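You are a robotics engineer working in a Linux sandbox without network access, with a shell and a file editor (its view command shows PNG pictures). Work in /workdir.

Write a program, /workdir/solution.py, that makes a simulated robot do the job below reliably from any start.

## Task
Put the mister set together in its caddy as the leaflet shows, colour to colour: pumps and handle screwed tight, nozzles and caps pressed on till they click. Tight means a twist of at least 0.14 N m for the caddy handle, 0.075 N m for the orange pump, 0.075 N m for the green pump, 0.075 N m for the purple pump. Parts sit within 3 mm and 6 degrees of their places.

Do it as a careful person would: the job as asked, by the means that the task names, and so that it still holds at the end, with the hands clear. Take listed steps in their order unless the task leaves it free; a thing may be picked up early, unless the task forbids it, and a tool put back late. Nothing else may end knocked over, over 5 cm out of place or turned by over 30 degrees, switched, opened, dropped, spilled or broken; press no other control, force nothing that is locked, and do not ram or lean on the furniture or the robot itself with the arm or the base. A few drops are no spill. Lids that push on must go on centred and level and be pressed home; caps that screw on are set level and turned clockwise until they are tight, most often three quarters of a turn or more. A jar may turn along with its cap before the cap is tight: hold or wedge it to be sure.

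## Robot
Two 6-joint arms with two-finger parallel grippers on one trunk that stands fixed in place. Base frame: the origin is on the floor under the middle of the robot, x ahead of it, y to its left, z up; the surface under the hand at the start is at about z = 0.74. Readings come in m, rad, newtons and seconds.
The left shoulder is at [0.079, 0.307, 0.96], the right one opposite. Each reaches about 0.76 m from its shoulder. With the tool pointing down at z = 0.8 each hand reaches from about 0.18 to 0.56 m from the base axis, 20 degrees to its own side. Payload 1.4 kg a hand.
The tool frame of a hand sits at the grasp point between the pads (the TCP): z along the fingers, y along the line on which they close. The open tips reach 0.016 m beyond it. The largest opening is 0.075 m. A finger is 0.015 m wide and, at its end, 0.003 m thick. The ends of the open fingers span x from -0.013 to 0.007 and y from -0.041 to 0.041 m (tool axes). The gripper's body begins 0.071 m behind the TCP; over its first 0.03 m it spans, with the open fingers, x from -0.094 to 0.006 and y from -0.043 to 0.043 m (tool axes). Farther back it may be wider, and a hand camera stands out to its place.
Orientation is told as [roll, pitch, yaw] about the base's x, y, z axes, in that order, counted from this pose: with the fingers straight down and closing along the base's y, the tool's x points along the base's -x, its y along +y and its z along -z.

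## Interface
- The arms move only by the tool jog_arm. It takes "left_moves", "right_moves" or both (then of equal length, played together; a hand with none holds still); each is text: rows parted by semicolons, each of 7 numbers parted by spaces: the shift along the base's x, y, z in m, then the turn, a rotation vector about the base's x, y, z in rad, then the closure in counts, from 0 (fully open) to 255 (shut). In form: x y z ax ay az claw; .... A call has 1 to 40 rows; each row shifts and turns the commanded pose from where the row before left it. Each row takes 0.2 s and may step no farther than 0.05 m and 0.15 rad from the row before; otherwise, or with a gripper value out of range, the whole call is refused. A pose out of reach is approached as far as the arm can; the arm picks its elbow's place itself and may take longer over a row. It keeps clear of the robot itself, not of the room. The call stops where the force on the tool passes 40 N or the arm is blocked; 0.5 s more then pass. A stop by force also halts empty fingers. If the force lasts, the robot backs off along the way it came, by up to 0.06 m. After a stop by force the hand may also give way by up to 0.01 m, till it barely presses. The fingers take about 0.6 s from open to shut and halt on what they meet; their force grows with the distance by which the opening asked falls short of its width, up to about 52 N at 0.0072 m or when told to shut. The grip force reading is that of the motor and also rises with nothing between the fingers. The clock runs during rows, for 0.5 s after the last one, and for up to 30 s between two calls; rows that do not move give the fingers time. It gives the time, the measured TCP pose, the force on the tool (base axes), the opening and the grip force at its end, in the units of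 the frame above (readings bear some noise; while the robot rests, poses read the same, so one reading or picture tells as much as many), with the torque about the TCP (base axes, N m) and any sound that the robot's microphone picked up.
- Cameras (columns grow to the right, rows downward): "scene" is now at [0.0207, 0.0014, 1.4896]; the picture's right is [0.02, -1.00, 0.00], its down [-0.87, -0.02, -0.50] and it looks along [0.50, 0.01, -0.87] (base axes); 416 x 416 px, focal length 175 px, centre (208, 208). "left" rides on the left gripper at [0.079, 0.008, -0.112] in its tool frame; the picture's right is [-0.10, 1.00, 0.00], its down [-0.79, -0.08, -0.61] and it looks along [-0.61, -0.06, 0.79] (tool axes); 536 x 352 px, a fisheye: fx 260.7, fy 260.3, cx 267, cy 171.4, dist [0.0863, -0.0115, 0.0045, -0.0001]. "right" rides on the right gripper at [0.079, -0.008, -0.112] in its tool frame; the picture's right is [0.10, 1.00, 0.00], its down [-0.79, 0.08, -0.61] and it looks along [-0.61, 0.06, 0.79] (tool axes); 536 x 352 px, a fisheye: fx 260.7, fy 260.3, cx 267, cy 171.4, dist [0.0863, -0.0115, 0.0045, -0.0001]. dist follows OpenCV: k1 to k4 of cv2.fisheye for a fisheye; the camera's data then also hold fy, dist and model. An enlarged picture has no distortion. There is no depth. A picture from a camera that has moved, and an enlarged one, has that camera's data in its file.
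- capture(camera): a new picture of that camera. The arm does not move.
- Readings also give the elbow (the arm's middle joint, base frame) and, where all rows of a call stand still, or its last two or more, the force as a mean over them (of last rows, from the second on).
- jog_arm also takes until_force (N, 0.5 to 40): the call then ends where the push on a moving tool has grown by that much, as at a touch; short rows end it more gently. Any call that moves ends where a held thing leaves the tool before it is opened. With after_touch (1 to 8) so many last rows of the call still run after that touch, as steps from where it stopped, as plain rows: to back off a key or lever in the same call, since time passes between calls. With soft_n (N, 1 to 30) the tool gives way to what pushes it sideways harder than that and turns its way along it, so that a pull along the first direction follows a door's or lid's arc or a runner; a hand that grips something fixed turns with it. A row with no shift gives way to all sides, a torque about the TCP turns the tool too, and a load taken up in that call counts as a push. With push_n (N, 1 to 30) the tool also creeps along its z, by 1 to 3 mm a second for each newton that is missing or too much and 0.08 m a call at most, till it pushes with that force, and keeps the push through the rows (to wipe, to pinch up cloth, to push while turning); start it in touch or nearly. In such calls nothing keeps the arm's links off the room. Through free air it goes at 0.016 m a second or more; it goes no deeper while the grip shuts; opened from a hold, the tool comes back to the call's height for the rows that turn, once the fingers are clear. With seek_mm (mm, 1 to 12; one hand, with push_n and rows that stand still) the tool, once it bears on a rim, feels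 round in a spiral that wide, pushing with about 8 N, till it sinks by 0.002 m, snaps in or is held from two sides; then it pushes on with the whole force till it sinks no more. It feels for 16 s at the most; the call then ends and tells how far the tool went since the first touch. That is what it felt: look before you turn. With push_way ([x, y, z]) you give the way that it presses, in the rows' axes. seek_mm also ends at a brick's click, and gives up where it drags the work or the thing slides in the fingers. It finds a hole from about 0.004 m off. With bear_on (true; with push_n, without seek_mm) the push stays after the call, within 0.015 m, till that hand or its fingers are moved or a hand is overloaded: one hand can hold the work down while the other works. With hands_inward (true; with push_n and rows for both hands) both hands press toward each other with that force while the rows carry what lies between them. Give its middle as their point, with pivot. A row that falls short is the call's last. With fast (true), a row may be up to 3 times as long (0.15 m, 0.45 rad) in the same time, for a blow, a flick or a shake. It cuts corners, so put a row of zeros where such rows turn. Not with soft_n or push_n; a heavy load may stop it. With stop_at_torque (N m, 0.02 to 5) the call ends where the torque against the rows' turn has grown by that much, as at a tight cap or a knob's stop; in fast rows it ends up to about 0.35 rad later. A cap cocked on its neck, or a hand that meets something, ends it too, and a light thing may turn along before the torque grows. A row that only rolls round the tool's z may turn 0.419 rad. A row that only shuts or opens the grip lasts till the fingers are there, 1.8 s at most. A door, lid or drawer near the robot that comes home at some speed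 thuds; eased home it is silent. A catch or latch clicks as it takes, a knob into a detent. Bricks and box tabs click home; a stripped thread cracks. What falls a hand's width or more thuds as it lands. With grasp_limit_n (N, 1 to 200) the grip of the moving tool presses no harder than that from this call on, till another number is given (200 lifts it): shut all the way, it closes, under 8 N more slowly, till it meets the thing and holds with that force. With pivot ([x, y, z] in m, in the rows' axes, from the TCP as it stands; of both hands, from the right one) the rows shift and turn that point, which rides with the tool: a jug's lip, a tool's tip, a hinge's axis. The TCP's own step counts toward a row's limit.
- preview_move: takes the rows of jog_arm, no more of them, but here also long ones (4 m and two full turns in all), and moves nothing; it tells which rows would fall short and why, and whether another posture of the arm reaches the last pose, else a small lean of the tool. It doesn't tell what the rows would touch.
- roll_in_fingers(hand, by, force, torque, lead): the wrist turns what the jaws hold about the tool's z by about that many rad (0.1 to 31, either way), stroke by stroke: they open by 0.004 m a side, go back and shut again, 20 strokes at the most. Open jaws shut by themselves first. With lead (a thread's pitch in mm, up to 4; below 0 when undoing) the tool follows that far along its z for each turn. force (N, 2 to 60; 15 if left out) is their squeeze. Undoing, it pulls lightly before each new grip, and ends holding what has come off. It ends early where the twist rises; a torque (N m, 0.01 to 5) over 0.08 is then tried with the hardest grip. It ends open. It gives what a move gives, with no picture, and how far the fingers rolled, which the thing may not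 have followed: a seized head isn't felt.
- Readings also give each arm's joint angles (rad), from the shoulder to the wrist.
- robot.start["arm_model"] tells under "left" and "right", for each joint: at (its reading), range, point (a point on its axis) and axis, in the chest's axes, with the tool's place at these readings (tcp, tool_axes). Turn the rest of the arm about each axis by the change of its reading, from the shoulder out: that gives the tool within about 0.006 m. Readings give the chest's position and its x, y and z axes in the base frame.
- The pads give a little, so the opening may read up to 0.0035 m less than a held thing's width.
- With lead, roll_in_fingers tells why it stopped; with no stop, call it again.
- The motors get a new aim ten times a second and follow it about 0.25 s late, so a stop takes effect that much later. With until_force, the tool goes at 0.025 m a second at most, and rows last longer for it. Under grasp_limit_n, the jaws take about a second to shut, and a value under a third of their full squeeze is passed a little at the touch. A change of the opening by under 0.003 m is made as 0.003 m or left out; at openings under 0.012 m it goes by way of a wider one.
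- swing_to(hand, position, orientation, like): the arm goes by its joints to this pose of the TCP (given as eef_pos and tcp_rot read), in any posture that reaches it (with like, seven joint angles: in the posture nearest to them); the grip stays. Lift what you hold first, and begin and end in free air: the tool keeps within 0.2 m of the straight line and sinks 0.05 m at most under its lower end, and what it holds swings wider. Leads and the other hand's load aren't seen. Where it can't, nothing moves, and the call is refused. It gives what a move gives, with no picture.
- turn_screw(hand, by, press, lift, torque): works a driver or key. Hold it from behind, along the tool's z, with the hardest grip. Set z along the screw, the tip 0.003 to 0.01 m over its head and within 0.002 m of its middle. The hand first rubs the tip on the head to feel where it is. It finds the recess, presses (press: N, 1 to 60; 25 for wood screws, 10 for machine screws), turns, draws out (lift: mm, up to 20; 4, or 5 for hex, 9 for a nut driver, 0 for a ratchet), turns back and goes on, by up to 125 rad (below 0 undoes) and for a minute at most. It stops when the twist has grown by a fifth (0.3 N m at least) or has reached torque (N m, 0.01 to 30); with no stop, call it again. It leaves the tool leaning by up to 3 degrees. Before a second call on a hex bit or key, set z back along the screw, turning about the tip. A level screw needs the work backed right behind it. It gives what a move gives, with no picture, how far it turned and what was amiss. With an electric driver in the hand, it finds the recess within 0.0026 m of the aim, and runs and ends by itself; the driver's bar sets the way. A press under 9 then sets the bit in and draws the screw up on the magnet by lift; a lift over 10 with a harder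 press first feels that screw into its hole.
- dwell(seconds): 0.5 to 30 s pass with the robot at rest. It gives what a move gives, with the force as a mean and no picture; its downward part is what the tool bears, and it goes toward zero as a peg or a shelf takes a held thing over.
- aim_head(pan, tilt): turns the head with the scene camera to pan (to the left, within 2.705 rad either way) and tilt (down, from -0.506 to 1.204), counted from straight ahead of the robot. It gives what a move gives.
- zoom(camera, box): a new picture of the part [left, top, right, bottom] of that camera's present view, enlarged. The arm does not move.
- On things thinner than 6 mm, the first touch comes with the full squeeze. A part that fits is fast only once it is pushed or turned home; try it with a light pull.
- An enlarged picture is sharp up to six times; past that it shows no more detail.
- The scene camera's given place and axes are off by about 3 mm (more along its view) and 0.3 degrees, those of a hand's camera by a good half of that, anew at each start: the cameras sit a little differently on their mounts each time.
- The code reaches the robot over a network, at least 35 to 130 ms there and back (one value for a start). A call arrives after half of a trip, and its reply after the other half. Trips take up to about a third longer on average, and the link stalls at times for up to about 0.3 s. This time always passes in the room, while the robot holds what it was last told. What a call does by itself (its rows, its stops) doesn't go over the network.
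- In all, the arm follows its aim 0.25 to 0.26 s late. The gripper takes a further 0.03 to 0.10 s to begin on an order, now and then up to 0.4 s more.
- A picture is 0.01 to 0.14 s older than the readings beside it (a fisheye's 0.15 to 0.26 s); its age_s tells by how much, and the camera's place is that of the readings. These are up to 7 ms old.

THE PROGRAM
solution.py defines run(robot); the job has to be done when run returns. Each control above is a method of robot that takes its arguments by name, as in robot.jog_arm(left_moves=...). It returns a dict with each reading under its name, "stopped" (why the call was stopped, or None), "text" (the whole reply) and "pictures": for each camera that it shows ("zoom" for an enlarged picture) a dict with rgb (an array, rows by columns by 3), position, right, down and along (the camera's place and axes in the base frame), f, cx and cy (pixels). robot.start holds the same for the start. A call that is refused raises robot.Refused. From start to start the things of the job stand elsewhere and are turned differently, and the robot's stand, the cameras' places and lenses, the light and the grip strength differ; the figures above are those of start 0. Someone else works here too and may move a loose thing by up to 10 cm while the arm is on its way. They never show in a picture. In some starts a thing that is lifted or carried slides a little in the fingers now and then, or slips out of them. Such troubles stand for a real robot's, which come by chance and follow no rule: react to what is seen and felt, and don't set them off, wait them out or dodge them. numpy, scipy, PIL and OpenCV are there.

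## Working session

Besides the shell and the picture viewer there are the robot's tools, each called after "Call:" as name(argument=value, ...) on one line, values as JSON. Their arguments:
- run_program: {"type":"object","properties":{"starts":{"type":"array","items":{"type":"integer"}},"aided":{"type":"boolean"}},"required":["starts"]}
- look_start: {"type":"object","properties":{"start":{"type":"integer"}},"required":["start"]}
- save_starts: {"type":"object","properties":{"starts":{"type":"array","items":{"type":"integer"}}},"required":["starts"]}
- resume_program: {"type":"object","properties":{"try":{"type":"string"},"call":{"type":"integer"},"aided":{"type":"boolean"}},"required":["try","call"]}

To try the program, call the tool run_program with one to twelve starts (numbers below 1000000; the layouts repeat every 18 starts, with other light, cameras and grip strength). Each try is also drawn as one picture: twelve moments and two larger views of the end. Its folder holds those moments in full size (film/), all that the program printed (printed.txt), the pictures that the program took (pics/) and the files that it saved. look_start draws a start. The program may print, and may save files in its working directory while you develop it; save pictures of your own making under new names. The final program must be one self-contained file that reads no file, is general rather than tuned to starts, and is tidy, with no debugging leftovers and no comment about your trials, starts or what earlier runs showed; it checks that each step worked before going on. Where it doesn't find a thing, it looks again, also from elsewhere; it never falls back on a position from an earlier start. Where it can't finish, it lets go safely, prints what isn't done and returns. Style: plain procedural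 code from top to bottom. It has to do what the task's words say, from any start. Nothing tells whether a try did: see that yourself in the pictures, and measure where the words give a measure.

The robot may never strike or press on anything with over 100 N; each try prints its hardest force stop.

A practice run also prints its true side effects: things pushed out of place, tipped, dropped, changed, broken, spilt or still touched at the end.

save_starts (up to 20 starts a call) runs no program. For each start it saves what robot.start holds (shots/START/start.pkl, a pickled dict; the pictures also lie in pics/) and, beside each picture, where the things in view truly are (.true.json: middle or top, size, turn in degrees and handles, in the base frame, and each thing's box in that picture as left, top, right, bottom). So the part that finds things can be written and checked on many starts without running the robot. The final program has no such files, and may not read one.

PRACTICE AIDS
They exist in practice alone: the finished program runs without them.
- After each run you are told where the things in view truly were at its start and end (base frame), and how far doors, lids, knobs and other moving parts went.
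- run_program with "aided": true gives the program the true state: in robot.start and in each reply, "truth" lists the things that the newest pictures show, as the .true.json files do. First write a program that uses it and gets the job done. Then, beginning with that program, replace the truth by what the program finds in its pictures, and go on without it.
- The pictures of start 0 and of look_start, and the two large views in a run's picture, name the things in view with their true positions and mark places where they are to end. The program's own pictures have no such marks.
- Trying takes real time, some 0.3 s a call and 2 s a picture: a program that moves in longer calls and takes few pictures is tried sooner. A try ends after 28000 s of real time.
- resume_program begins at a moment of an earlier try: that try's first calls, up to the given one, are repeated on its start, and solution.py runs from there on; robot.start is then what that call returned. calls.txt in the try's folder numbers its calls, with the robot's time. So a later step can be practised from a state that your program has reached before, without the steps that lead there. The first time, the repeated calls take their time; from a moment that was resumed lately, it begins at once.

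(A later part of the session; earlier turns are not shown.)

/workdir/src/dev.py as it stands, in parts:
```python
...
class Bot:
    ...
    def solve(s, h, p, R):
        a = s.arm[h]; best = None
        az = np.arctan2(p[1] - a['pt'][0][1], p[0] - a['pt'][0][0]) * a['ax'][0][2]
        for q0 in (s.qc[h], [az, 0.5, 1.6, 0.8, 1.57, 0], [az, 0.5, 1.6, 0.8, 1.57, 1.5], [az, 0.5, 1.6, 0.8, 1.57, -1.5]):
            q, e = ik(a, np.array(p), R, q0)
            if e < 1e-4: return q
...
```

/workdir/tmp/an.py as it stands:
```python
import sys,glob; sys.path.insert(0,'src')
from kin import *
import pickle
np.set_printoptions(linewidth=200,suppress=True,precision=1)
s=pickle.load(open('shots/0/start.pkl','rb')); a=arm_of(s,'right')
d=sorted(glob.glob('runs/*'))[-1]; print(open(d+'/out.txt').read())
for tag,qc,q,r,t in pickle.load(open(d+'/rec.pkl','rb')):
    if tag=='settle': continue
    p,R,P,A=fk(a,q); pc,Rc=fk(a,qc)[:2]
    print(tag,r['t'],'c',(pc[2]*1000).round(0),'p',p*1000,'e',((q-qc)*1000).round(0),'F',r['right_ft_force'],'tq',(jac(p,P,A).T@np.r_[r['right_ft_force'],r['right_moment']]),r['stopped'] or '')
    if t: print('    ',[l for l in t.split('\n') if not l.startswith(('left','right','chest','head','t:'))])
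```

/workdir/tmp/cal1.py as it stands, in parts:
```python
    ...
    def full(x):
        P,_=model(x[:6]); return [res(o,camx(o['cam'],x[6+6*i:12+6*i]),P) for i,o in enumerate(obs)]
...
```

```bash
cd /workdir; python3 tmp/an.py | sed 's/  */ /g'
```

```text
0 [1.3 1.5 1.3 1.2 1.9 1.4] [ 0. 2.2 0.6 -1.2 2.2 -3.7]
1 [1. 0.8 0.7 0.7 0.4 0.8] [ 0.5 -0.7 -0.1 3.8 3.4 0.9]
2 [2.1 0.8 1.8 1.9 1.2 2.1] [ 1.1 -0. -4.7 4.5 -1.7 2.1]
3 [2.6 1.1 2.2 2.2 2.2 1.8] [-0.5 1.9 -0.3 -3.3 2.3 0.5]
4 [2.5 1.6 2.5 2.5 0.4 0.7] [-0.1 -0.5 1.1 5.1 2.3 1.2]
5 [1.9 1.6 1.1 1.2 0.8 2.4] [-0.5 4.4 8. 0.6 0.1 -2.4]
6 [4.2 2.2 1.4 0.2 1.4 1.2] [ 0.5 3.4 3.4 -1.8 -0.9 -2.6]
7 [0.8 1. 0.6 1.1 0.8 0.8] [-3.2 4.1 4. -1.3 -2.8 1.2]
8 [2.5 2. 3.3 1.6 2.3 2. ] [ 0.1 8. 2.3 -0.4 1.8 -2.4]
9 [1.9 2.5 1. 3.6 2.7 2.7] [-0.4 3.8 7.6 -3.2 1. -0.8]
10 [2.4 1.5 2.5 1.9 1.3 2.2] [ 0.2 1.6 2.6 4.3 1.8 -1. ]
11 [1.8 3.7 2.1 0.9 1.1 0.5] [-0.1 0.8 0.5 0.5 2. -0.7]
12 [1. 1.1 1.4 1. 1.1 1.8] [ 0.1 2.5 1. -2.7 1.9 -2. ]
13 [2.5 4.6 0.8 2.7 1.2 1.1] [-2.3 4.3 -2.4 -1.9 -2.4 2. ]

above 78.5 c 770.0 p [343. -69.5 775.4] e [ -3. -11. -8. 10. -1. -10.] F [-0.5, -0.3, 2.3] tq [ 0.1 -0.6 -0.1 0.3 -0. -0. ] 
press 79.2 c 765.0 p [342.9 -69.5 770.8] e [ -3. -10. -10. 14. -1. -10.] F [-0.9, -0.7, 1.1] tq [ 0. -0.1 0.3 0.4 -0. -0. ] 
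press 80.0 c 760.0 p [343.6 -68.8 766.4] e [ -3. -11. -13. 15. -1. -10.] F [0.4, 0.3, 1.2] tq [ 0. -0.4 -0.3 0. 0. -0. ] 
press 80.8 c 755.0 p [343.9 -68.3 761.4] e [ -2. -10. -14. 15. -1. -10.] F [-0.3, 0.0, 1.5] tq [ 0.1 -0.5 -0.2 0.1 -0.1 0. ] 
press 81.6 c 750.0 p [344.2 -68.4 756.9] e [ -3. -10. -17. 18. -1. -10.] F [0.1, -0.7, 5.0] tq [-0.2 -1.6 -0.7 0.3 0.1 -0. ] 
press 82.4 c 745.0 p [344.2 -68.5 756.8] e [ -3. -22. -19. 32. -1. -10.] F [0.2, -0.4, 5.8] tq [-0.1 -1.9 -0.9 0.3 0. -0. ] 
press 83.2 c 740.0 p [344.2 -68.5 756.6] e [ -3. -33. -20. 45. -1. -10.] F [-0.6, 0.0, 8.4] tq [ 0.2 -2.8 -1.1 0.5 -0.1 -0. ] 
press 84.0 c 735.0 p [344.2 -68.3 756.1] e [ -3. -44. -22. 57. -1. -10.] F [-0.6, -1.1, 12.0] tq [-0.2 -3.8 -1.4 0.9 0. -0. ] 
press 84.8 c 730.0 p [344.2 -68.2 755.9] e [ -3. -56. -23. 70. -1. -10.] F [0.1, -0.9, 12.5] tq [-0.3 -4.1 -1.7 0.7 0.1 -0. ] 
press 85.5 c 725.0 p [344.2 -68.2 755.7] e [ -2. -68. -23. 83. -1. -10.] F [-1.9, -2.3, 15.6] tq [-0.2 -4.7 -1.3 1.4 0. -0. ] 
press 86.3 c 720.0 p [344.1 -68.5 755.7] e [ -3. -81. -23. 96. -1. -10.] F [-1.9, -2.6, 17.0] tq [-0.3 -5.2 -1.4 1.5 0.1 -0.1] 
press 87.1 c 715.0 p [344.7 -68.9 755.4] e [ -5. -89. -31. 117. -2. -10.] F [-3.0, -3.1, 21.1] tq [-0.2 -6.4 -1.6 2. 0.1 -0. ] 
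back 88.7 c 770.0 p [342.2 -70.2 766.8] e [ -4. 15. -11. -1. -2. -11.] F [2.8, 2.0, -1.3] tq [-0.1 -0.3 -1.1 -0.9 0. -0. ] 
above 92.8 c 770.0 p [343.5 -68.6 775.6] e [ -5. -10. -11. 10. -2. 3.] F [-0.4, 0.3, 2.2] tq [ 0.2 -0.7 -0.3 0.1 0.1 0. ] 
press 93.6 c 765.0 p [342.7 -69.3 770.2] e [ -5. -13. -5. 7. -2. 4.] F [-0.5, -1.0, 0.6] tq [-0.2 0. 0.3 0.3 0.1 0.1] 
press 94.3 c 760.0 p [343.2 -68.5 765.9] e [ -4. -13. -7. 8. -1. 3.] F [0.3, 0.1, 0.6] tq [-0.1 -0.3 -0.2 -0.1 0. 0. ] 
press 95.1 c 755.0 p [343. -68.3 760. ] e [ -4. -11. -6. 5. -2. 3.] F [0.9, -0.3, 0.8] tq [-0.3 -0.3 -0.3 -0.1 0.2 0. ] 
press 95.9 c 750.0 p [342.5 -69. 756.6] e [ -4. -18. -3. 8. -2. 3.] F [-0.9, -0.9, 4.5] tq [-0. -1.3 -0.3 0.3 0.2 0.1] 
press 96.7 c 745.0 p [342.5 -68.9 756.4] e [ -4. -31. -5. 23. -2. 3.] F [-1.1, -1.4, 5.8] tq [-0.1 -1.6 -0.3 0.5 0.3 0.1] 
press 97.5 c 740.0 p [342.4 -68.9 756.1] e [ -2. -43. -6. 37. 2. 4.] F [-2.2, -1.8, 8.1] tq [ 0. -2.2 -0.2 0.8 0.3 0.1] 
press 98.3 c 735.0 p [342.8 -69.7 755.9] e [ -2. -55. -8. 52. 6. 4.] F [-2.6, -1.2, 11.1] tq [ 0.3 -3.2 -0.8 0.8 0.3 0.1] 
press 99.1 c 730.0 p [342.8 -69.6 755.6] e [ -1. -67. -9. 67. 8. 5.] F [-4.0, -2.0, 14.5] tq [ 0.3 -4.1 -0.9 1.1 0.3 0.2] 
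press 99.9 c 725.0 p [342.7 -69.7 755.3] e [ 0. -80. -10. 81. 12. 5.] F [-4.5, -2.3, 18.2] tq [ 0.4 -5.2 -1.2 1.3 0.3 0.2] 
press 100.7 c 720.0 p [342.8 -69.5 755.2] e [ 4. -90. -15. 99. 19. 10.] F [-6.2, -2.5, 21.3] tq [ 0.8 -6.1 -1.3 1.6 0.3 0.2] 
press 101.5 c 715.0 p [342.7 -69.3 755. ] e [ 6. -101. -20. 119. 22. 10.] F [-6.2, -2.3, 23.9] tq [ 0.9 -7. -1.8 1.6 0.3 0.2] 
back 103.0 c 770.0 p [339.6 -70.8 765.2] e [ 4. 15. 0. -10. 10. 8.] F [0.9, 0.8, -2.1] tq [-0. 0.4 -0.2 -0.4 -0. -0. ] 
above 106.6 c 770.0 p [339.7 -70.8 773.4] e [ 1. -13. 6. 3. 2. -12.] F [-1.6, -0.8, 0.7] tq [ 0.2 0.1 0.6 0.5 -0. -0. ] 
until 108.7 c 770.0 p [342.3 -68.5 757.3] e [ 2. 27. 9. -48. 3. -12.] F [0.6, 0.1, 0.5] tq [-0.1 -0.2 -0.3 -0.1 0.1 -0. ] stopped in row 7 (right hand): the force on the tool changed by as much as was asked; the commanded pose now lies on the row's line, as far along as the tool got
 ["stopped in row 7 (right hand): the force on the tool changed by as much as was asked; the commanded pose now lies on the row's line, as far along as the tool got"]
zero 109.5 c 770.0 p [342.4 -68.5 757.4] e [ 2. 27. 9. -48. 3. -12.] F [-0.7, 0.7, 1.0] tq [ 0.4 -0.3 -0.1 0.1 -0.2 0. ] 
push 112.0 c 770.0 p [342.4 -68.1 755.7] e [ 2. 38. -2. -40. 2. -11.] F [-3.6, -2.1, 18.0] tq [ 0.2 -5.3 -1.2 1.8 -0.2 0. ] 
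 []
zero 112.8 c 770.0 p [342.4 -68. 755.7] e [ 2. 38. -3. -40. 2. -11.] F [-4.2, -2.7, 17.8] tq [ 0.2 -5.1 -0.9 2. -0.2 0. ] 
up 113.8 c 770.0 p [340.9 -69.9 757.6] e [ 1. 32. 0. -30. 2. -13.] F [3.1, 1.6, -1.3] tq [-0.3 -0.2 -1.1 -0.9 0.1 0. ] 
```

```bash
cd /workdir
cat > tmp/an2.py <<'EOF'
import sys,glob; sys.path.insert(0,'src')
from kin import *
import pickle
np.set_printoptions(linewidth=200,suppress=True,precision=1)
rec=[r for r in pickle.load(open('runs/006_start0/rec.pkl','rb')) if r[0]=='settle']
QC=np.array([r[1] for r in rec])*1000; Q=np.array([r[2] for r in rec])*1000
for j in range(6):
    print('j',j+1,' '.join('%.0f>%.0f(%.0f)'%(QC[k,j]-QC[k-1,j],Q[k,j]-Q[k-1,j],Q[k,j]-QC[k,j]) for k in range(12,50)))
EOF
python3 tmp/an2.py
```

```text
j 1 132>124(-6) 2>3(-4) -4>-3(-3) 4>5(-2) -9>-4(3) 8>3(-2) 10>9(-3) 1>1(-3) -5>-1(1) 4>-1(-3) 1>2(-2) -8>-3(3) -115>-109(9) -3>-5(7) -1>-6(2) 11>6(-3) -8>-3(2) 8>3(-3) -6>-4(-2) 5>5(-3) -7>-3(2) 9>2(-4) -5>-2(-2) 4>2(-4) 201>201(-3) -5>-0(1) 1>-2(-2) 4>4(-2) -8>-5(2) 10>5(-3) 8>6(-4) 1>1(-4) -3>-0(-2) 1>1(-2) -3>1(2) -2>-4(0) -121>-118(3) -2>-1(4)
j 2 -46>-29(8) 19>2(-10) -17>-1(6) 17>2(-9) -20>-1(9) 13>1(-3) -17>-3(11) -2>1(14) -3>-4(14) 15>-1(-3) 4>-0(-6) 1>0(-7) -79>-60(12) -1>1(14) -2>-5(11) 21>1(-9) 2>3(-8) -20>-3(9) -2>0(11) -2>1(13) -2>-1(14) -1>-0(15) 2>-2(10) 16>1(-5) -75>-59(12) 20>2(-6) -10>-2(2) 9>2(-5) -14>-2(7) 14>1(-6) 3>0(-8) 2>-1(-12) 3>2(-13) 1>5(-10) -22>-1(11) -2>-0(13) 170>146(-11) 3>1(-13)
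j 3 -325>-316(17) -4>-13(9) 21>-0(-12) 4>8(-8) -21>-0(13) -4>-13(4) 48>38(-6) -24>-13(5) 23>10(-8) -21>3(17) -7>-13(11) 23>4(-9) 113>112(-9) -4>1(-5) -5>0(1) -2>-1(1) 11>-0(-10) 1>3(-7) 18>11(-14) 7>10(-12) -20>-0(8) -2>-7(4) 21>9(-9) -21>4(17) 169>141(-12) 6>7(-11) 4>1(-14) 3>2(-15) 1>7(-9) -23>-1(12) -24>-23(13) 1>0(11) -1>-1(11) 10>0(2) -2>-0(3) 4>0(-0) -253>-241(12) 15>0(-2)
j 4 347>341(-9) 3>11(-1) -16>-5(10) 13>2(-1) -13>-9(4) 19>14(-1) -36>-30(5) 18>16(3) -22>-22(2) 24>12(-10) -0>4(-6) -11>-2(3) -50>-45(7) -2>0(10) -5>-13(2) 20>18(-1) -21>-10(11) 7>-1(4) -24>-15(13) -2>-5(10) 15>2(-3) 1>1(-3) -10>-5(3) 10>2(-5) -112>-96(11) -2>-7(6) 15>8(-1) -17>-4(12) -1>-7(6) 18>4(-8) 19>20(-7) -13>-2(4) 13>2(-7) -13>-1(5) 7>2(0) -7>-2(5) 100>84(-10) 2>1(-11)
j 5 10>-4(-6) 1>3(-4) 2>-1(-7) 3>7(-3) -14>-7(4) 13>3(-7) -3>-1(-5) 3>3(-5) -12>-2(4) 9>1(-4) -9>-2(3) 11>6(-3) -14>-6(6) 11>3(-3) -11>-3(5) 10>2(-3) -6>-2(1) 5>2(-3) -5>-2(0) 5>2(-3) -6>-2(2) 6>-0(-5) 2>2(-5) -4>0(-1) -3>-4(-2) 7>2(-7) 2>0(-9) 2>5(-6) -13>-3(4) 4>2(2) -4>-4(2) 12>2(-7) -10>-1(2) 6>2(-1) -6>-0(5) -1>-4(2) 13>4(-6) -11>-2(3)
j 6 -683>-672(9) -1>-2(9) -1>-3(7) 12>3(-2) -11>-2(7) 10>-0(-3) 12>7(-8) 5>6(-7) -12>1(6) -2>-3(6) 8>0(-2) -3>1(1) 162>154(-7) 1>7(-2) -14>-8(4) 14>6(-5) -12>-1(6) 0>-1(5) 10>3(-2) -12>-2(7) 11>2(-2) -12>-8(2) 17>3(-12) 4>8(-7) 124>125(-6) -11>-3(3) 10>1(-6) -8>-1(1) 7>1(-5) -8>-1(3) 20>13(-5) -13>-2(6) -1>-2(5) 11>3(-3) -12>-2(6) 11>1(-4) 103>97(-10) 3>4(-9)
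```

```bash
cd /workdir
mkdir -p exp; cat > src/p1_geometry.py <<'EOF'
"""Put the mister set together in its caddy, in the order of the leaflet.

Lengths are in metres and poses are 4 x 4 matrices. A part's pose has its origin at the part's foot and its z along
the part's axis. "Motor" angles are those that the robot reads; "link" angles include the calibrated errors.
"""
import itertools

import cv2
import numpy as np
from scipy.optimize import least_squares
from scipy.spatial.transform import Rotation

HANDS = ('left', 'right')
COLOURS = ('orange', 'green', 'purple')
MM = 0.001
UP = np.array([0.0, 0.0, 1.0])
FINGERS_DOWN = np.diag([-1.0, 1.0, -1.0, 1.0])

world = {}   # the robot, its last reading, the table and its map
arms = {}    # for each hand: kinematics, calibration, command, grip and load
things = {}  # for each name: kind, colour, pose and state


class Trouble(Exception):
    """A step did not go as it should."""


# ---------------------------------------------------------------- poses

def shift(vector):
    pose = np.eye(4)
    pose[:3, 3] = vector
    return pose


def turn(vector):
    pose = np.eye(4)
    pose[:3, :3] = cv2.Rodrigues(np.asarray(vector, float))[0]
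    return pose


def nudge(six):
    """The pose given by a shift and a rotation vector."""
    return shift(six[:3]) @ turn(six[3:])


def rotation_vector(pose):
    return Rotation.from_matrix(pose[..., :3, :3]).as_rotvec()


def six_of(pose):
    return np.concatenate([pose[..., :3, 3], rotation_vector(pose)], axis=-1)


def inverse(pose):
    return np.linalg.inv(pose)


def apply(pose, points):
    return np.asarray(points) @ pose[:3, :3].T + pose[:3, 3]


def unit(vector):
    return vector / np.maximum(length(vector), 1e-12)[..., None]


def length(vector):
    return np.linalg.norm(vector, axis=-1)


def angle_between(a, b):
    return float(np.arctan2(length(np.cross(a, b)), np.dot(a, b)))


def swing(a, b):
    """The shortest turn that takes direction a to direction b."""
    axis = np.cross(a, b)
    if length(axis) < 1e-9:
        axis = np.cross(a, [0.6, 0.8, 0.0])
    return turn(unit(axis) * angle_between(a, b))


def about(point, motion):
    return shift(point) @ motion @ shift(-np.asarray(point))


def heading(vector):
    return float(np.arctan2(vector[1], vector[0]))


def level(yaw):
    return np.array([np.cos(yaw), np.sin(yaw), 0.0])


def tool_pose(position, yaw, tilt=0.0):
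    """Fingers down, leaning towards yaw by tilt; the jaws close level and the camera is on the side away from yaw."""
    return shift(position) @ turn(UP * yaw) @ turn([0, -tilt, 0]) @ FINGERS_DOWN


def between(a, b, share):
    pose = turn(rotation_vector(b @ inverse(a)) * share) @ a
    pose[:3, 3] = a[:3, 3] + (b[:3, 3] - a[:3, 3]) * share
    return pose


# ---------------------------------------------------------------- arm kinematics

JOINTS = [0, 1, 3, 4, 5, 6]
SQUARE = np.array([0, 0, np.pi / 2, np.pi / 2, np.pi / 2, 0])


def build_arm(start, hand):
    model = start['arm_model'][hand]
    chest = np.array(start['chest position'])
    point = np.array(model['point'])[JOINTS] + chest
    axis = unit(np.array(model['axis'])[JOINTS])
    twist = np.zeros((6, 4, 4))
    for i in range(6):
        twist[i, :3, :3] = np.cross(np.eye(3), axis[i])
        twist[i, :3, 3] = np.cross(point[i], axis[i])
    tool = shift(np.array(model['tcp']) + chest)
    tool[:3, :3] = Rotation.from_matrix(np.array(model['tool_axes']).T).as_matrix()
    arm = dict(at=np.array(model['at'])[JOINTS], range=np.array(model['range'])[JOINTS], point=point, axis=axis,
               twist=twist, tool=tool)
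    arm['square'] = chain(arm, SQUARE)
    return arm


def chain(arm, q):
    """The tool's pose and the joints' points and axes at the angles q, which may be a stack."""
    q = np.asarray(q)
    pose = np.broadcast_to(np.eye(4), q.shape[:-1] + (4, 4))
    points, axes = [], []
    for i, twist in enumerate(arm['twist']):
        points.append(pose[..., :3, :3] @ arm['point'][i] + pose[..., :3, 3])
        axes.append(pose[..., :3, :3] @ arm['axis'][i])
        angle = (q[..., i] - arm['at'][i])[..., None, None]
        pose = pose @ (np.eye(4) + np.sin(angle) * twist + (1 - np.cos(angle)) * (twist @ twist))
    return pose @ arm['tool'], np.stack(points, -2), np.stack(axes, -2)


def jacobian(arm, q, point):
    _, points, axes = chain(arm, q)
    return np.vstack([np.cross(axes, point - points).T, axes.T])


def link_angles(arm, pose):
    """The elbow-up angles for a pose or a stack of poses, and how far (rad) they stay from every limit."""
    tool, point, axis = arm['square']
    wrist_in_tool = apply(inverse(tool), [point[5, 0], point[5, 1], point[4, 2]])
    wrist = pose[..., :3, :3] @ wrist_in_tool + pose[..., :3, 3] - point[0]
    azimuth = np.arctan2(wrist[..., 1], wrist[..., 0])
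    out = np.stack([np.cos(azimuth), np.sin(azimuth), 0 * azimuth], -1)
    along = pose[..., :3, 2]
    side = np.arcsin(np.clip((along * np.cross(UP, out)).sum(-1), -1, 1))
    pitch = np.arctan2((along * out).sum(-1), -along[..., 2])
    shoulder, upper, fore, drop = point[1] - point[0], point[2] - point[1], point[3] - point[2], point[3, 2] - point[4, 2]
    a, b = np.hypot(upper[0], upper[2]), np.hypot(fore[0], fore[2])
    r = length(wrist[..., :2]) - drop * np.sin(pitch) - shoulder[0]
    z = wrist[..., 2] + drop * np.cos(pitch) - shoulder[2]
    span, lean = np.hypot(r, z), np.arctan2(r, z)
    at_shoulder = np.arccos(np.clip((a * a + span * span - b * b) / (2 * a * span), -1, 1))
    at_wrist = np.arccos(np.clip((b * b + span * span - a * a) / (2 * b * span), -1, 1))
    q2 = lean - at_shoulder - np.arctan2(upper[0], upper[2])
    q3 = lean + at_wrist - np.arctan2(fore[0], fore[2]) + np.pi / 2 - q2
    x0 = -(np.cos(pitch)[..., None] * out + np.sin(pitch)[..., None] * UP)
    roll = np.arctan2((np.cross(x0, pose[..., :3, 0]) * along).sum(-1), (x0 * pose[..., :3, 0]).sum(-1))
    q = np.stack([azimuth * np.sign(axis[0, 2]), q2, q3, np.pi - pitch - q2 - q3,
                  np.pi / 2 + side * np.sign(axis[4, 0]), -roll * np.sign(axis[5, 2])], -1)
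    room = np.minimum(q - arm['range'][:, 0], arm['range'][:, 1] - q).min(-1)
    return q, np.minimum(room, np.where(span < a + b, (at_shoulder + at_wrist) / 2 - 0.03, a + b - span - 0.03))


def weight_torque(arm, q):
    """Roughly the torque (N m) of the arm's own weight on each joint."""
    pose, points, axes = chain(arm, q)
    torque = np.zeros(np.shape(q))
    centres = [(points[..., i, :] + points[..., i + 1, :]) / 2 for i in (1, 2, 3)]
    centres.append(points[..., 5, :] + 0.02 * pose[..., :3, 2])
    for centre, weight, joints in zip(centres, (14.0, 10.0, 8.0, 8.0), (2, 3, 4, 6)):
        moment = (np.cross(centre[..., None, :] - points, -weight * UP) * axes).sum(-1)
        torque[..., :joints] += moment[..., :joints]
    return torque


def joint_error(arm, q, slack, errors=None):
    """Link angles less motor angles: fixed offsets, sag under weight, and play on the side that slack tells."""
    errors = arm['errors'] if errors is None else errors
    return errors[:6] + errors[6:12] * weight_torque(arm, q) - errors[12:18] * slack


def motor_angles(hand, pose):
    """The motor angles that truly bring the tool to a pose, and their room to the limits."""
    arm = arms[hand]
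    q, room = link_angles(arm, pose)
    motor = q - joint_error(arm, q, 0.0)
    return motor, np.minimum(room, np.minimum(motor - arm['range'][:, 0], arm['range'][:, 1] - motor).min(-1))


def tool_at(hand, q, slack=0.0):
    arm = arms[hand]
    return chain(arm, q + joint_error(arm, q, slack))[0]


def tool_now(hand):
    return tool_at(hand, arms[hand]['q'], arms[hand]['slack'])


EOF
cat > src/p2_motion.py <<'EOF'
# ---------------------------------------------------------------- readings and motion

STIFFNESS = np.array([80.0, 80.0, 80.0, 12.0, 10.0, 10.0])         # N m per rad of each joint's servo
FRICTION_BAND = np.array([3.5, 11.0, 9.5, 6.0, 5.0, 6.0]) / 1000   # rad by which a moving joint trails its command
PLAY = 0.003
FULL_OPENING = 0.075


def read_pose(reading, hand):
    pose = shift(reading[hand + '_eef_pos'])
    pose[:3, :3] = Rotation.from_euler('xyz', reading[hand + '_tcp_rot']).as_matrix()
    return pose @ FINGERS_DOWN


def take_reading(reading):
    """Keep a reply: the motor angles, sharpened by the tool's pose, and the side on which each joint's play lies."""
    world['reading'] = reading
    for hand, arm in arms.items():
        q = np.array(reading[hand + '_joint angles'])[JOINTS]
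        pose, seen = chain(arm, q)[0], read_pose(reading, hand)
        weight = np.array([10.0, 10.0, 10.0, 2.0, 2.0, 2.0])
        gap = np.r_[seen[:3, 3] - pose[:3, 3], rotation_vector(seen @ inverse(pose))] * weight
        slope = jacobian(arm, q, pose[:3, 3]) * weight[:, None]
        q = q + np.linalg.solve(slope.T @ slope + np.eye(6), slope.T @ gap)
        arm['slack'] = np.clip(arm['slack'] + (q - arm.get('q', q)) / PLAY, -1, 1)
        arm['q'] = q
        arm['width'] = reading[hand + '_gripper_width']
        if arm['load']:
            things[arm['load']]['pose'] = tool_now(hand) @ arm['hold']
    return reading


def send(hand, aims, **options):
    """Command a list of motor angles, a row for each, splitting steps that would be too long."""
    arm = arms[hand]
    points = [arm['aim']]
    for aim in aims:
        ends = chain(arm, np.array([points[-1], aim]))[0]
        size = max(length(ends[1, :3, 3] - ends[0, :3, 3]) / 0.044, length(rotation_vector(ends[1] @ inverse(ends[0]))) / 0.135)
        points.extend(np.linspace(points[-1], aim, int(size) + 2)[1:])
    poses = chain(arm, np.array(points))[0]
    steps = np.c_[np.diff(poses[:, :3, 3], axis=0), rotation_vector(poses[1:] @ inverse(poses[:-1]))]
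    rows = ['%.6f %.6f %.6f %.6f %.6f %.6f %d' % (*step, arm['claw']) for step in steps]
    for first in range(0, len(rows), 40):
        reading = take_reading(world['robot'].jog_arm(**{hand + '_moves': ';'.join(rows[first:first + 40])}, **options))
        if reading['stopped']:
            arm['aim'] = arm['q'].copy()
            raise Trouble('the %s arm stopped: %s' % (hand, reading['stopped']))
    arm['aim'] = np.array(points[-1])
    return reading


def follow(hand, path, pace=1.0, learn=True, extra=0.0):
    """Move smoothly through motor angles, leading each joint by its friction. Pace 1 is about 0.17 m a second."""
    arm = arms[hand]
    corners = np.vstack([arm['q'], path])
    fine = np.vstack([np.linspace(a, b, 8, endpoint=False) for a, b in zip(corners, corners[1:])] + [corners[-1]])
    poses = chain(arm, fine)[0]
    cost = np.maximum(length(np.diff(poses[:, :3, 3], axis=0)) / 0.036,
                      length(rotation_vector(poses[1:] @ inverse(poses[:-1]))) / 0.115) / pace
    run_length = np.r_[0, np.cumsum(cost + 1e-9)]
    count = int(np.ceil(run_length[-1]))
    speeds = np.ones(1) if count < 2 else np.r_[0.5, np.ones(count - 1), 0.5, 0.2]
    marks = np.cumsum(speeds) / speeds.sum() * run_length[-1]
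    points = np.array([np.interp(marks, run_length, fine[:, j]) for j in range(6)]).T
    way = np.clip(np.diff(np.vstack([arm['q'], points]), axis=0) / (0.001 * speeds[:, None]), -1, 1)
    before = arm['q']
    reading = send(hand, points + arm['band'] * way - arm['bias'] + extra)
    if learn:
        miss = np.clip(arm['q'] - points[-1], -0.02, 0.02) * (np.abs(arm['q'] - before) > 0.01) * (np.abs(way[-1]) == 1)
        arm['bias'] = arm['bias'] + 0.25 * miss
        arm['band'] = np.clip(arm['band'] - 0.1 * miss * way[-1], 0.4 * FRICTION_BAND, 2.5 * FRICTION_BAND)
    return reading


def line(hand, start, goal):
    """Motor angles along the straight line between two poses."""
    count = int(max(length(goal[:3, 3] - start[:3, 3]) / 0.012, length(rotation_vector(goal @ inverse(start))) / 0.08)) + 1
    return motor_angles(hand, np.array([between(start, goal, (k + 1) / count) for k in range(count)]))


def glide(hand, goal, pace=0.5, **options):
    """Move the tool along a straight line to a pose."""
    path, room = line(hand, tool_now(hand), goal)
    if room[-1] < -0.035:
        raise Trouble('a pose is out of reach of the %s arm' % hand)
    return follow(hand, path, pace, **options)


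def rest(hand, rows=1, **options):
    return send(hand, [arms[hand]['aim']] * rows, **options)


def open_to(hand, width):
    arms[hand]['claw'] = int(np.clip(round(255 * (1 - width / FULL_OPENING)), 0, 255))
    rest(hand, 2)


def squeeze(hand, force):
    """Shut the fingers with a limited force and give the width that they stop at."""
    arms[hand]['claw'] = 255
    rest(hand, 4, grasp_limit_n=force)
    return arms[hand]['width']


def trim(hand, point, target, tolerance, tries=8):
    """Bring a point of the tool over a target. The big joints stick and jump, so small gaps are left to the others."""
    arm = arms[hand]
    lead, last = np.zeros(6), np.zeros(6)
    for _ in range(tries):
        here = apply(tool_now(hand), point)
        gap = (target - here)[:2]
        if length(gap) < tolerance:
            break
        slope = jacobian(arm, arm['q'], here)[:2]
        ease = np.array([1.0, 0.0, 0.0, 1.5, 3.0, 30.0]) * (np.abs(arm['q'] - arm['range'].T).min(0) > 0.06)
        for _ in range(2):
            step = ease ** 2 * (slope.T @ np.linalg.solve((slope * ease ** 2) @ slope.T + 1e-3 * np.eye(2), gap))
            ease = ease * (np.abs(step) > 0.0012)
        way = np.sign(step)
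        lead = np.where(way == np.sign(last), lead, 0.0)
        before = arm['q']
        send(hand, [arm['q'] + step + way * (0.75 * arm['band'] + lead) - arm['bias']])
        lead = np.minimum(lead + np.clip(way * (step - (arm['q'] - before)), 0, 0.003), 1.5 * arm['band'])
        last = step
    return float(length((target - apply(tool_now(hand), point))[:2]))


def strain(hand, point, force):
    """How far the command must lie beyond the joints for the tool to push with a force at one of its points."""
    arm = arms[hand]
    return jacobian(arm, arm['q'], apply(tool_now(hand), point))[:3].T @ force / STIFFNESS


EOF
cat > src/p3_shapes.py <<'EOF'
# ---------------------------------------------------------------- shapes

# Round parts: the profile as (height, radius), the rims that show as lines, and the heights of the coloured stretch.
SHAPES = {
    'bottle': dict(profile=[(0, 17), (1, 18), (62, 18), (68, 16), (72, 12), (72, 7.6), (84, 7.6)],
                   rims=[(84, 6.2)], coloured=(0, 72)),
    'cap': dict(profile=[(0, 13.5), (27, 13.5), (29, 12.5)], rims=[], coloured=(0, 29)),
    'nozzle': dict(profile=[(0, 7.2), (13.3, 7.2), (14, 6.7)], rims=[], coloured=(0, 14)),
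    'pump': dict(profile=[(0, 1.7), (36, 1.7), (42, 3.8), (55, 3.8), (55, 13.5), (71, 13.5), (72, 12.5), (72, 10.4),
                          (80, 10.4), (80, 1.8), (87, 1.8)], rims=[(72, 10.5)], coloured=(55, 72)),
    'funnel': dict(profile=[(0, 3), (2, 4), (13, 4), (31, 18), (41, 18)], rims=[(41, 17)], coloured=None),
    'handle': dict(profile=[(0, 12.5), (2, 12.5), (9, 8), (17, 8), (17, 3.8), (117, 3.8), (117, 10), (123, 13.8),
                            (142, 13.8), (144, 12)], rims=[], coloured=(117, 144)),
}
for _shape in SHAPES.values():
    _shape['profile'] = np.array(_shape['profile']) * MM
    _shape['rims'] = np.array(_shape['rims']).reshape(-1, 2) * MM
    _shape['height'], _shape['radius'] = _shape['profile'].max(0)

# The caddy and the rack are blocks: half length, half width and height.
BLOCKS = {'caddy': np.array([76, 76, 26]) * MM, 'rack': np.array([115, 40, 70]) * MM}
CADDY_TOP = BLOCKS['caddy'][2]
SOCKETS = {'orange': (39 * MM, 39 * MM), 'green': (39 * MM, -39 * MM), 'purple': (-39 * MM, -39 * MM)}
FUNNEL_HOLE = (-39 * MM, 39 * MM)
RING_RADIUS, HOLE_RADIUS, DISC_RADIUS, DISC_TOP = 25.37 * MM, 4.65 * MM, 14.07 * MM, CADDY_TOP + 1.9 * MM

FINGER_TIP = 16 * MM
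# A finger's section at heights above the grasp point: its back and front along the tool's x, and its thickness.
FINGER = np.array([(-16, -12, 4, 3), (0, -26, 5, 5), (12, -38, 5, 7), (48, -85, 6, 20), (66, -90, 6, 26)]) * MM


def distance_to(thing, points):
    """Roughly the distance from points to a thing; below zero inside it."""
    local = apply(inverse(thing['pose']), points)
    if thing['kind'] in BLOCKS:
        size = BLOCKS[thing['kind']]
        out = np.abs(local - UP * size[2] / 2) - size * [1, 1, 0.5]
        return length(np.maximum(out, 0)) + np.minimum(out.max(-1), 0)
    profile = SHAPES[thing['kind']]['profile']
    z, r = local[..., 2], length(local[..., :2])
    best = np.full(z.shape, np.inf)
    for (z0, r0), (z1, r1) in zip(profile, profile[1:]):
        if z1 > z0:
            across, along = r - np.interp(z, [z0, z1], [r0, r1]), np.maximum(z0 - z, z - z1)
            best = np.minimum(best, np.where(along > 0, np.hypot(np.maximum(across, 0), along), across))
    return best


def behind_fingers(hand, eye, points):
    """Which points the hand's fingers hide, or nearly hide, from its camera."""
    to_tool = inverse(tool_now(hand))
    eye, points = apply(to_tool, eye), apply(to_tool, points)
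    heights = np.arange(-FINGER_TIP - MM, 66 * MM, 1.5 * MM)
    share = (-heights - eye[2]) / np.maximum(points[:, 2:] - eye[2], 1e-6)
    x, y = (eye[i] + share * (points[:, i:i + 1] - eye[i]) for i in (0, 1))
    back, front, thick = (np.interp(heights, FINGER[:, 0], FINGER[:, i]) for i in (1, 2, 3))
    out = np.abs(y) - arms[hand]['width'] / 2
    return ((share < 1) & (x > back - MM) & (x < front + MM) & (out > -0.8 * MM) & (out < thick + 2 * MM)).any(1)


def ring(centre, radius, spacing):
    """Points on a level circle, and its tangents."""
    angle = np.linspace(0, 2 * np.pi, max(12, int(2 * np.pi * radius / spacing)), endpoint=False)
    out = np.c_[np.cos(angle), np.sin(angle), 0 * angle]
    return centre + radius * out, np.cross(UP, out)


def stroke(a, b, spacing):
    """Points on a straight stretch, and its tangents."""
    count = max(1, int(length(b - a) / spacing))
    return a + (np.arange(count)[:, None] + 0.5) / count * (b - a), np.tile(unit(b - a), (count, 1))


def outline(kind, eye, spacing):
    """Points and tangents of the lines that a thing shows to an eye, all in the thing's own frame."""
    if kind in BLOCKS:
        x, y, top = BLOCKS[kind]
        lines = [stroke(np.array([-0.8 * x, side * y, top]), np.array([0.8 * x, side * y, top]), 2 * spacing) for side in (-1, 1)]
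        lines += [stroke(np.array([side * x, -0.8 * y, top]), np.array([side * x, 0.8 * y, top]), 2 * spacing) for side in (-1, 1)]
        lines += [ring([*place, top], RING_RADIUS, spacing) for place in SOCKETS.values()]
        lines += [ring([*FUNNEL_HOLE, top], HOLE_RADIUS, spacing), ring(UP * DISC_TOP, DISC_RADIUS, spacing)]
        return [np.vstack(column) for column in zip(*lines)]
    profile = SHAPES[kind]['profile']
    lines = [ring(UP * z, r, spacing) for z, r in SHAPES[kind]['rims']]
    closed = np.vstack([[0, 0], profile, [profile[-1, 0], 0]])
    for before, (z, r), after in zip(closed, closed[1:], closed[2:]):
        points, tangents = ring(UP * z, r, spacing)
        sight = eye - points
        facing = [(sight * (np.cross(tangents, UP) * dz - UP * dr)).sum(1) > 0 for dz, dr in ((z, r) - before, after - (z, r))]
        keep = facing[0] != facing[1]
        lines.append((points[keep], tangents[keep]))
    for (z0, r0), (z1, r1) in zip(profile, profile[1:]):
        if z1 - z0 > 1.5 * MM:
            cosine = (r0 + (r1 - r0) / (z1 - z0) * (eye[2] - z0)) / max(length(eye[:2]), 1e-6)
            for side in (-1, 1) if abs(cosine) < 1 else ():
                out = level(heading(eye) + side * np.arccos(cosine))
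                lines.append(stroke(out * r0 + UP * z0, out * r1 + UP * z1, spacing))
    return [np.vstack(column) for column in zip(*lines)]


EOF
cat > src/p4_vision.py <<'EOF'
# ---------------------------------------------------------------- pictures and fitting shapes to them

SIGHT_STEPS = np.r_[np.arange(1.2, 30, 1.2), np.arange(30, 180, 3.0)] * MM


def camera_pose(picture):
    pose = shift(picture['position'])
    pose[:3, :3] = Rotation.from_matrix(np.array([picture['right'], picture['down'], picture['along']]).T).as_matrix()
    return pose


def camera_now(camera):
    if camera == 'scene':
        return world['scene fix'] @ camera_pose(world['lens']['scene'])
    return tool_now(camera) @ arms[camera]['mount'] @ nudge(arms[camera]['errors'][18:])


def project(view, points):
    local = apply(view['to camera'], points)
    return local[..., :2] / np.maximum(local[..., 2:], 1e-3) * view['f'] + view['centre']


def rays(view, pixels):
    pixels = (np.asarray(pixels, float) - view['centre']) / view['f']
    return np.concatenate([pixels, np.ones_like(pixels[..., :1])], -1) @ view['to camera'][:3, :3]


def on_level(view, pixels, height):
    """Where the rays through pixels meet a level plane."""
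    ray = rays(view, pixels)
    return view['eye'] + ray * ((height - view['eye'][2]) / np.minimum(ray[..., 2:], -1e-3))


def in_picture(view, pixels, border=3):
    return (pixels > border).all(-1) & (pixels < np.array(view['rgb'].shape[1::-1]) - 1 - border).all(-1)


def look(camera, point, radius):
    """An enlarged picture of the ball of this radius round a point."""
    lens = world['lens'][camera]
    local = apply(inverse(camera_now(camera)), point)
    off_axis = angle_between(local, UP)
    if camera == 'scene':
        bend, half = np.tan(min(off_axis, 1.2)), radius / max(local[2], 0.1) * lens['f']
    else:
        bend = off_axis * (1 + sum(k * off_axis ** (2 * i + 2) for i, k in enumerate(lens['dist'])))
        half = np.arctan(radius / length(local)) * lens['f']
    size = np.array(lens['rgb'].shape[1::-1])
    half = np.clip(half, 30, size[1] / 2)
    middle = np.clip(unit(local[:2]) * bend * lens['f'] + [lens['cx'], lens['cy']], half, size - half)
    box = [int(v) for v in np.r_[middle - half, middle + half]]
    picture = world['robot'].zoom(camera=camera, box=box)['pictures']['zoom']
    pose = camera_now(camera)
    shades = np.log(cv2.GaussianBlur(picture['rgb'].astype(np.float32), (0, 0), 0.9) + 12)
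    grey = shades.mean(2, keepdims=True)
    return dict(camera=camera, rgb=picture['rgb'], shades=np.dstack([2.5 * (shades - grey), grey]), f=picture['f'],
                centre=np.array([picture['cx'], picture['cy']]) - 0.5, eye=pose[:3, 3], **{'to camera': inverse(pose)})


def hidden(view, points, solids, margin):
    """Which points lie behind one of the solids or behind the camera's own fingers."""
    sight = points[:, None] + unit(view['eye'] - points)[:, None] * SIGHT_STEPS[:, None]
    out = np.zeros(len(points), bool)
    for solid in solids:
        if distance_to(solid, sight[::4, ::4]).min(initial=1.0) < 0.02:
            out |= (distance_to(solid, sight) < margin).any(1)
    if view['camera'] != 'scene':
        out |= behind_fingers(view['camera'], view['eye'], points)
    return out


def visible_lines(view, pieces, pose, others):
    """The lines that a rigid group of pieces (kind, pose in the group) shows at a pose, in the group's frame."""
    spacing = 6 * length(pose[:3, 3] - view['eye']) / view['f']
    points, tangents = [], []
    for kind, inner in pieces:
        local, tangent = outline(kind, apply(inverse(pose @ inner), view['eye']), spacing)
        points.append(apply(inner, local))
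        tangents.append(tangent @ inner[:3, :3].T)
    points, tangents = np.vstack(points), np.vstack(tangents)
    placed = apply(pose, points)
    keep = in_picture(view, project(view, placed))
    own = [dict(kind=kind, pose=pose @ inner) for kind, inner in pieces if kind not in BLOCKS]
    keep[keep] = ~hidden(view, placed[keep], own, -0.15 * MM)
    keep[keep] = ~hidden(view, placed[keep], others, 1.0 * MM)
    return points[keep], tangents[keep]


def pixels_and_normals(view, pose, points, tangents):
    pixels = project(view, apply(pose, points))
    along = unit(project(view, apply(pose, points + 1e-4 * tangents)) - pixels)
    return pixels, np.c_[along[:, 1], -along[:, 0]]


def sample(image, pixels):
    pixels = pixels.astype(np.float32)
    return cv2.remap(image, pixels[..., 0], pixels[..., 1], cv2.INTER_LINEAR, borderMode=cv2.BORDER_REPLICATE)


def find_edges(view, pixels, normals, reach):
    """For each pixel, how far along its normal the clearest edge lies, and whether there is one."""
    offsets = np.arange(-reach - 1.5, reach + 1.6, 0.5)
    shades = sample(view['shades'], pixels[:, None] + offsets[:, None] * normals[:, None])
    change, offsets = length(shades[:, 4:] - shades[:, :-4]), offsets[2:-2]
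    peak = np.clip(np.argmax(change * np.exp(-0.5 * (offsets / reach) ** 2), 1), 1, len(offsets) - 2)
    a, b, c = (change[np.arange(len(peak)), peak + k] for k in (-1, 0, 1))
    found = offsets[peak] + 0.25 * np.clip((a - c) / np.minimum(a - 2 * b + c, -1e-9), -1, 1)
    return found, (b > 0.05) & (b >= a) & (b >= c)


def best_slide(view, pixels, normals, reach):
    """The shift in the picture, within reach, that lays lines on the most edges."""
    step = max(1.0, reach / 16)
    shades = cv2.GaussianBlur(view['shades'], (0, 0), step)
    slides = np.array([s for s in itertools.product(np.arange(-reach, reach + step, step), repeat=2) if np.hypot(*s) <= reach])
    thin = max(1, len(pixels) // 150)
    spots, across = pixels[::thin] + slides[:, None], normals[::thin] * 1.5 * step
    change = length(sample(shades, spots + across) - sample(shades, spots - across))
    score = np.tanh(change / 0.3).mean(1) * (1 - 0.15 * (length(slides) / reach) ** 2)
    return slides[np.argmax(score)]


def fit(view, pieces, pose, frame, spread, reach, others=()):
    """Fit a group of pieces to a picture's edges, starting within reach of a pose.

    The group may shift along and turn about the axes of frame, by about spread. Gives the pose, the share of its
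    lines that lie on edges, and the covariance of the six changes.
    """
    spread = np.asarray(spread, float)
    to_frame = inverse(frame) @ pose
    points, tangents = visible_lines(view, pieces, pose, others)
    if len(points) < 15:
        return pose, 0.0, np.diag(spread ** 2)
    pixels, normals = pixels_and_normals(view, pose, points, tangents)
    slide = best_slide(view, pixels, normals, max(3.0, reach * view['f'] / length(pose[:3, 3] - view['eye'])))
    change = np.zeros(6)
    for search in (None, 7, 5, 3, 2, 2):
        now = frame @ nudge(change * spread) @ to_frame
        if search in (7, 3):
            points, tangents = visible_lines(view, pieces, now, others)
            if len(points) < 15:
                return pose, 0.0, np.diag(spread ** 2)
        pixels, normals = pixels_and_normals(view, now, points, tangents)
        found, good = (normals @ slide, np.ones(len(points), bool)) if search is None else find_edges(view, pixels, normals, search)
        edges = pixels + found[:, None] * normals
        for _ in range(3):
            trials = [frame @ nudge((change + 1e-3 * e) * spread) @ to_frame for e in np.vstack([np.zeros(6), np.eye(6)])]
            gaps = np.array([((project(view, apply(trial, points)) - edges) * normals).sum(1) for trial in trials])
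            slope = (gaps[1:] - gaps[0]).T / 1e-3
            weight = good / (1 + (gaps[0] / (0.35 * (search or 100))) ** 2) * min(1.0, 60 / len(points))
            information = slope.T @ (slope * weight[:, None]) + np.eye(6)
            change = change - np.linalg.solve(information, slope.T @ (weight * gaps[0]) + change)
    share = float(np.mean(good & (np.abs(gaps[0]) < 1.5)))
    return frame @ nudge(change * spread) @ to_frame, share, inverse(information) * np.outer(spread, spread)


EOF
cat > src/p5_calibration.py <<'EOF'
# ---------------------------------------------------------------- calibration on the caddy

# Usual size and spread of an arm's errors: offsets, sag and play of each joint, then the camera's mount.
USUAL_ERRORS = np.r_[np.zeros(6), 0, 0.3, 0.3, 5, 10, 0, 3, 0, 0, 0, 0.5, 0.8, np.zeros(6)] / 1000
ERROR_SPREAD = np.r_[np.full(6, 30), 0.01, 0.5, 0.8, 5, 10, 0.01, 1, 0.3, 0.3, 0.3, 0.6, 0.6, 2, 2, 2, 3, 3, 3] / 1000
VIEW_SCATTER = np.diag(np.r_[np.full(3, 0.25 * MM), np.full(3, 0.0012)] ** 2)


def start_up(robot):
    start = robot.start
    for store in (world, arms, things):
        store.clear()
    world.update({'robot': robot, 'lens': dict(start['pictures']), 'scene fix': np.eye(4), 'table': 0.74,
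                  'sightings': [], 'caddy places': []})
    for hand in HANDS:
        arms[hand] = build_arm(start, hand)
        arms[hand].update(errors=USUAL_ERRORS.copy(), slack=np.zeros(6), band=FRICTION_BAND.copy(), bias=np.zeros(6),
                          claw=0, load=None, mount=inverse(read_pose(start, hand)) @ camera_pose(start['pictures'][hand]))
    take_reading(start)
    for arm in arms.values():
        arm['aim'] = arm['q'].copy()


def caddy_pose(place, table):
    return shift([place[0], place[1], table]) @ turn(UP * place[2])


def note_caddy_place(pose):
    """The caddy stands at a new place, roughly this one."""
    world['caddy places'].append(np.array([pose[0, 3], pose[1, 3], heading(pose[:, 0])]))
    set_caddy(caddy_pose(world['caddy places'][-1], world['table']))


def set_caddy(pose):
    """Put the caddy, and all that has been set into it, at a pose."""
    motion = pose @ inverse(things['caddy']['pose'])
    for name, thing in things.items():
        if name == 'caddy' or thing['state'] == 'set':
            thing['pose'] = motion @ thing['pose']


def note_sighting(hand, view, pose, covariance):
    """Keep the caddy's pose as a hand's camera saw it; the covariance is about the middle of its top."""
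    arm = arms[hand]
    world['sightings'].append(dict(hand=hand, q=arm['q'], slack=arm['slack'], place=len(world['caddy places']) - 1,
                                   seen=view['to camera'] @ pose @ shift(UP * CADDY_TOP),
                                   weight=np.linalg.cholesky(inverse(covariance + VIEW_SCATTER)).T))


def calibrate():
    """Find both arms' errors, the table's height and the caddy's places that best explain all sightings."""
    places = np.array(world['caddy places'])
    count = len(USUAL_ERRORS)
    groups = []
    for k, hand in enumerate(HANDS):
        own = [s for s in world['sightings'] if s['hand'] == hand]
        if own:
            groups.append((k, arms[hand], {key: np.array([s[key] for s in own]) for key in own[0]}))

    def misfit(x):
        errors = USUAL_ERRORS + x[:2 * count].reshape(2, count) * ERROR_SPREAD
        tops = np.array([caddy_pose(place, 0.74 + x[2 * count] * 0.01 + CADDY_TOP)
                         for place in places + x[2 * count + 1:].reshape(-1, 3) * [0.02, 0.02, 0.2]])
        out = [x]
        for k, arm, seen in groups:
            tools = chain(arm, seen['q'] + joint_error(arm, seen['q'], seen['slack'], errors[k]))[0]
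            gap = six_of(inverse(tops[seen['place']]) @ tools @ arm['mount'] @ nudge(errors[k, 18:]) @ seen['seen'])
            gap = np.einsum('nij,nj->ni', seen['weight'], gap)
            out.append((gap / (1 + (length(gap)[:, None] / 6) ** 2) ** 0.25).ravel())
        return np.concatenate(out)

    guess = [(arms[hand]['errors'] - USUAL_ERRORS) / ERROR_SPREAD for hand in HANDS]
    x = least_squares(misfit, np.r_[np.ravel(guess), (world['table'] - 0.74) / 0.01, np.zeros(places.size)], max_nfev=15, ftol=1e-4).x
    for k, hand in enumerate(HANDS):
        arms[hand]['errors'] = USUAL_ERRORS + x[k * count:(k + 1) * count] * ERROR_SPREAD
    world['table'] = 0.74 + x[2 * count] * 0.01
    world['caddy places'] = list(places + x[2 * count + 1:].reshape(-1, 3) * [0.02, 0.02, 0.2])
    set_caddy(caddy_pose(world['caddy places'][-1], world['table']))


def others_than(*names):
    return [thing for name, thing in things.items() if name not in names and thing['kind'] != 'caddy']


def fit_caddy(view, reach):
    pose = things['caddy']['pose']
    return fit(view, [('caddy', np.eye(4))], pose, pose @ shift(UP * CADDY_TOP), [0.02] * 3 + [0.06] * 3, reach, others_than())


EOF
cat > tmp/t1.py <<'EOF'
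import sys,pickle,glob,time
exec(''.join(open(f).read() for f in sorted(glob.glob('src/p[1-5]*.py'))))
class R: start=pickle.load(open('shots/0/start.pkl','rb'))
start_up(R)
rng=np.random.default_rng(0)
for h in HANDS:
    a=arms[h]; q=rng.uniform(a['range'][:,0]*.5,a['range'][:,1]*.5,(1000,6)); q[:,2]+=.5; q[:,1]=abs(q[:,1])
    T=chain(a,q)[0]; q2,room=link_angles(a,T); T2=chain(a,q2)[0]; ok=room>0.05
    print(h,ok.mean(),np.percentile(np.abs(q2-q)[ok].max(1),[50,90]),np.percentile(length(T2[ok,:3,3]-T[ok,:3,3]),[50,90,99]))
    print(np.round(a['square'][0],4),np.round(a['square'][1],4))
EOF
python3 tmp/t1.py
```

```text
left 0.956 [0.00045063 0.00100218] [9.09198446e-05 9.84865914e-05 1.02772397e-04]
[[-1.0000e+00  0.0000e+00  0.0000e+00  2.8120e-01]
 [ 0.0000e+00  1.0000e+00 -1.0000e-04  3.0010e-01]
 [-0.0000e+00 -1.0000e-04 -1.0000e+00  1.0436e+00]
 [ 0.0000e+00  0.0000e+00  0.0000e+00  1.0000e+00]] [[0.0602 0.3001 0.919 ]
 [0.0802 0.3001 0.9599]
 [0.0802 0.3001 1.2239]
 [0.3252 0.3001 1.2839]
 [0.3646 0.3001 1.2099]
 [0.3252 0.3001 1.1746]]
right 0.957 [0.00030686 0.00057872] [3.19336289e-05 4.60284193e-05 5.08623147e-05]
[[-1.0000e+00  1.0000e-04 -1.0000e-04  2.8120e-01]
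 [ 1.0000e-04  1.0000e+00 -1.0000e-04 -2.9990e-01]
 [ 1.0000e-04 -1.0000e-04 -1.0000e+00  1.0436e+00]
 [ 0.0000e+00  0.0000e+00  0.0000e+00  1.0000e+00]] [[ 0.0602 -0.2999  0.919 ]
 [ 0.0802 -0.2998  0.9599]
 [ 0.0802 -0.2999  1.2239]
 [ 0.3253 -0.2999  1.2839]
 [ 0.3648 -0.2999  1.2099]
 [ 0.3253 -0.2999  1.1746]]
```

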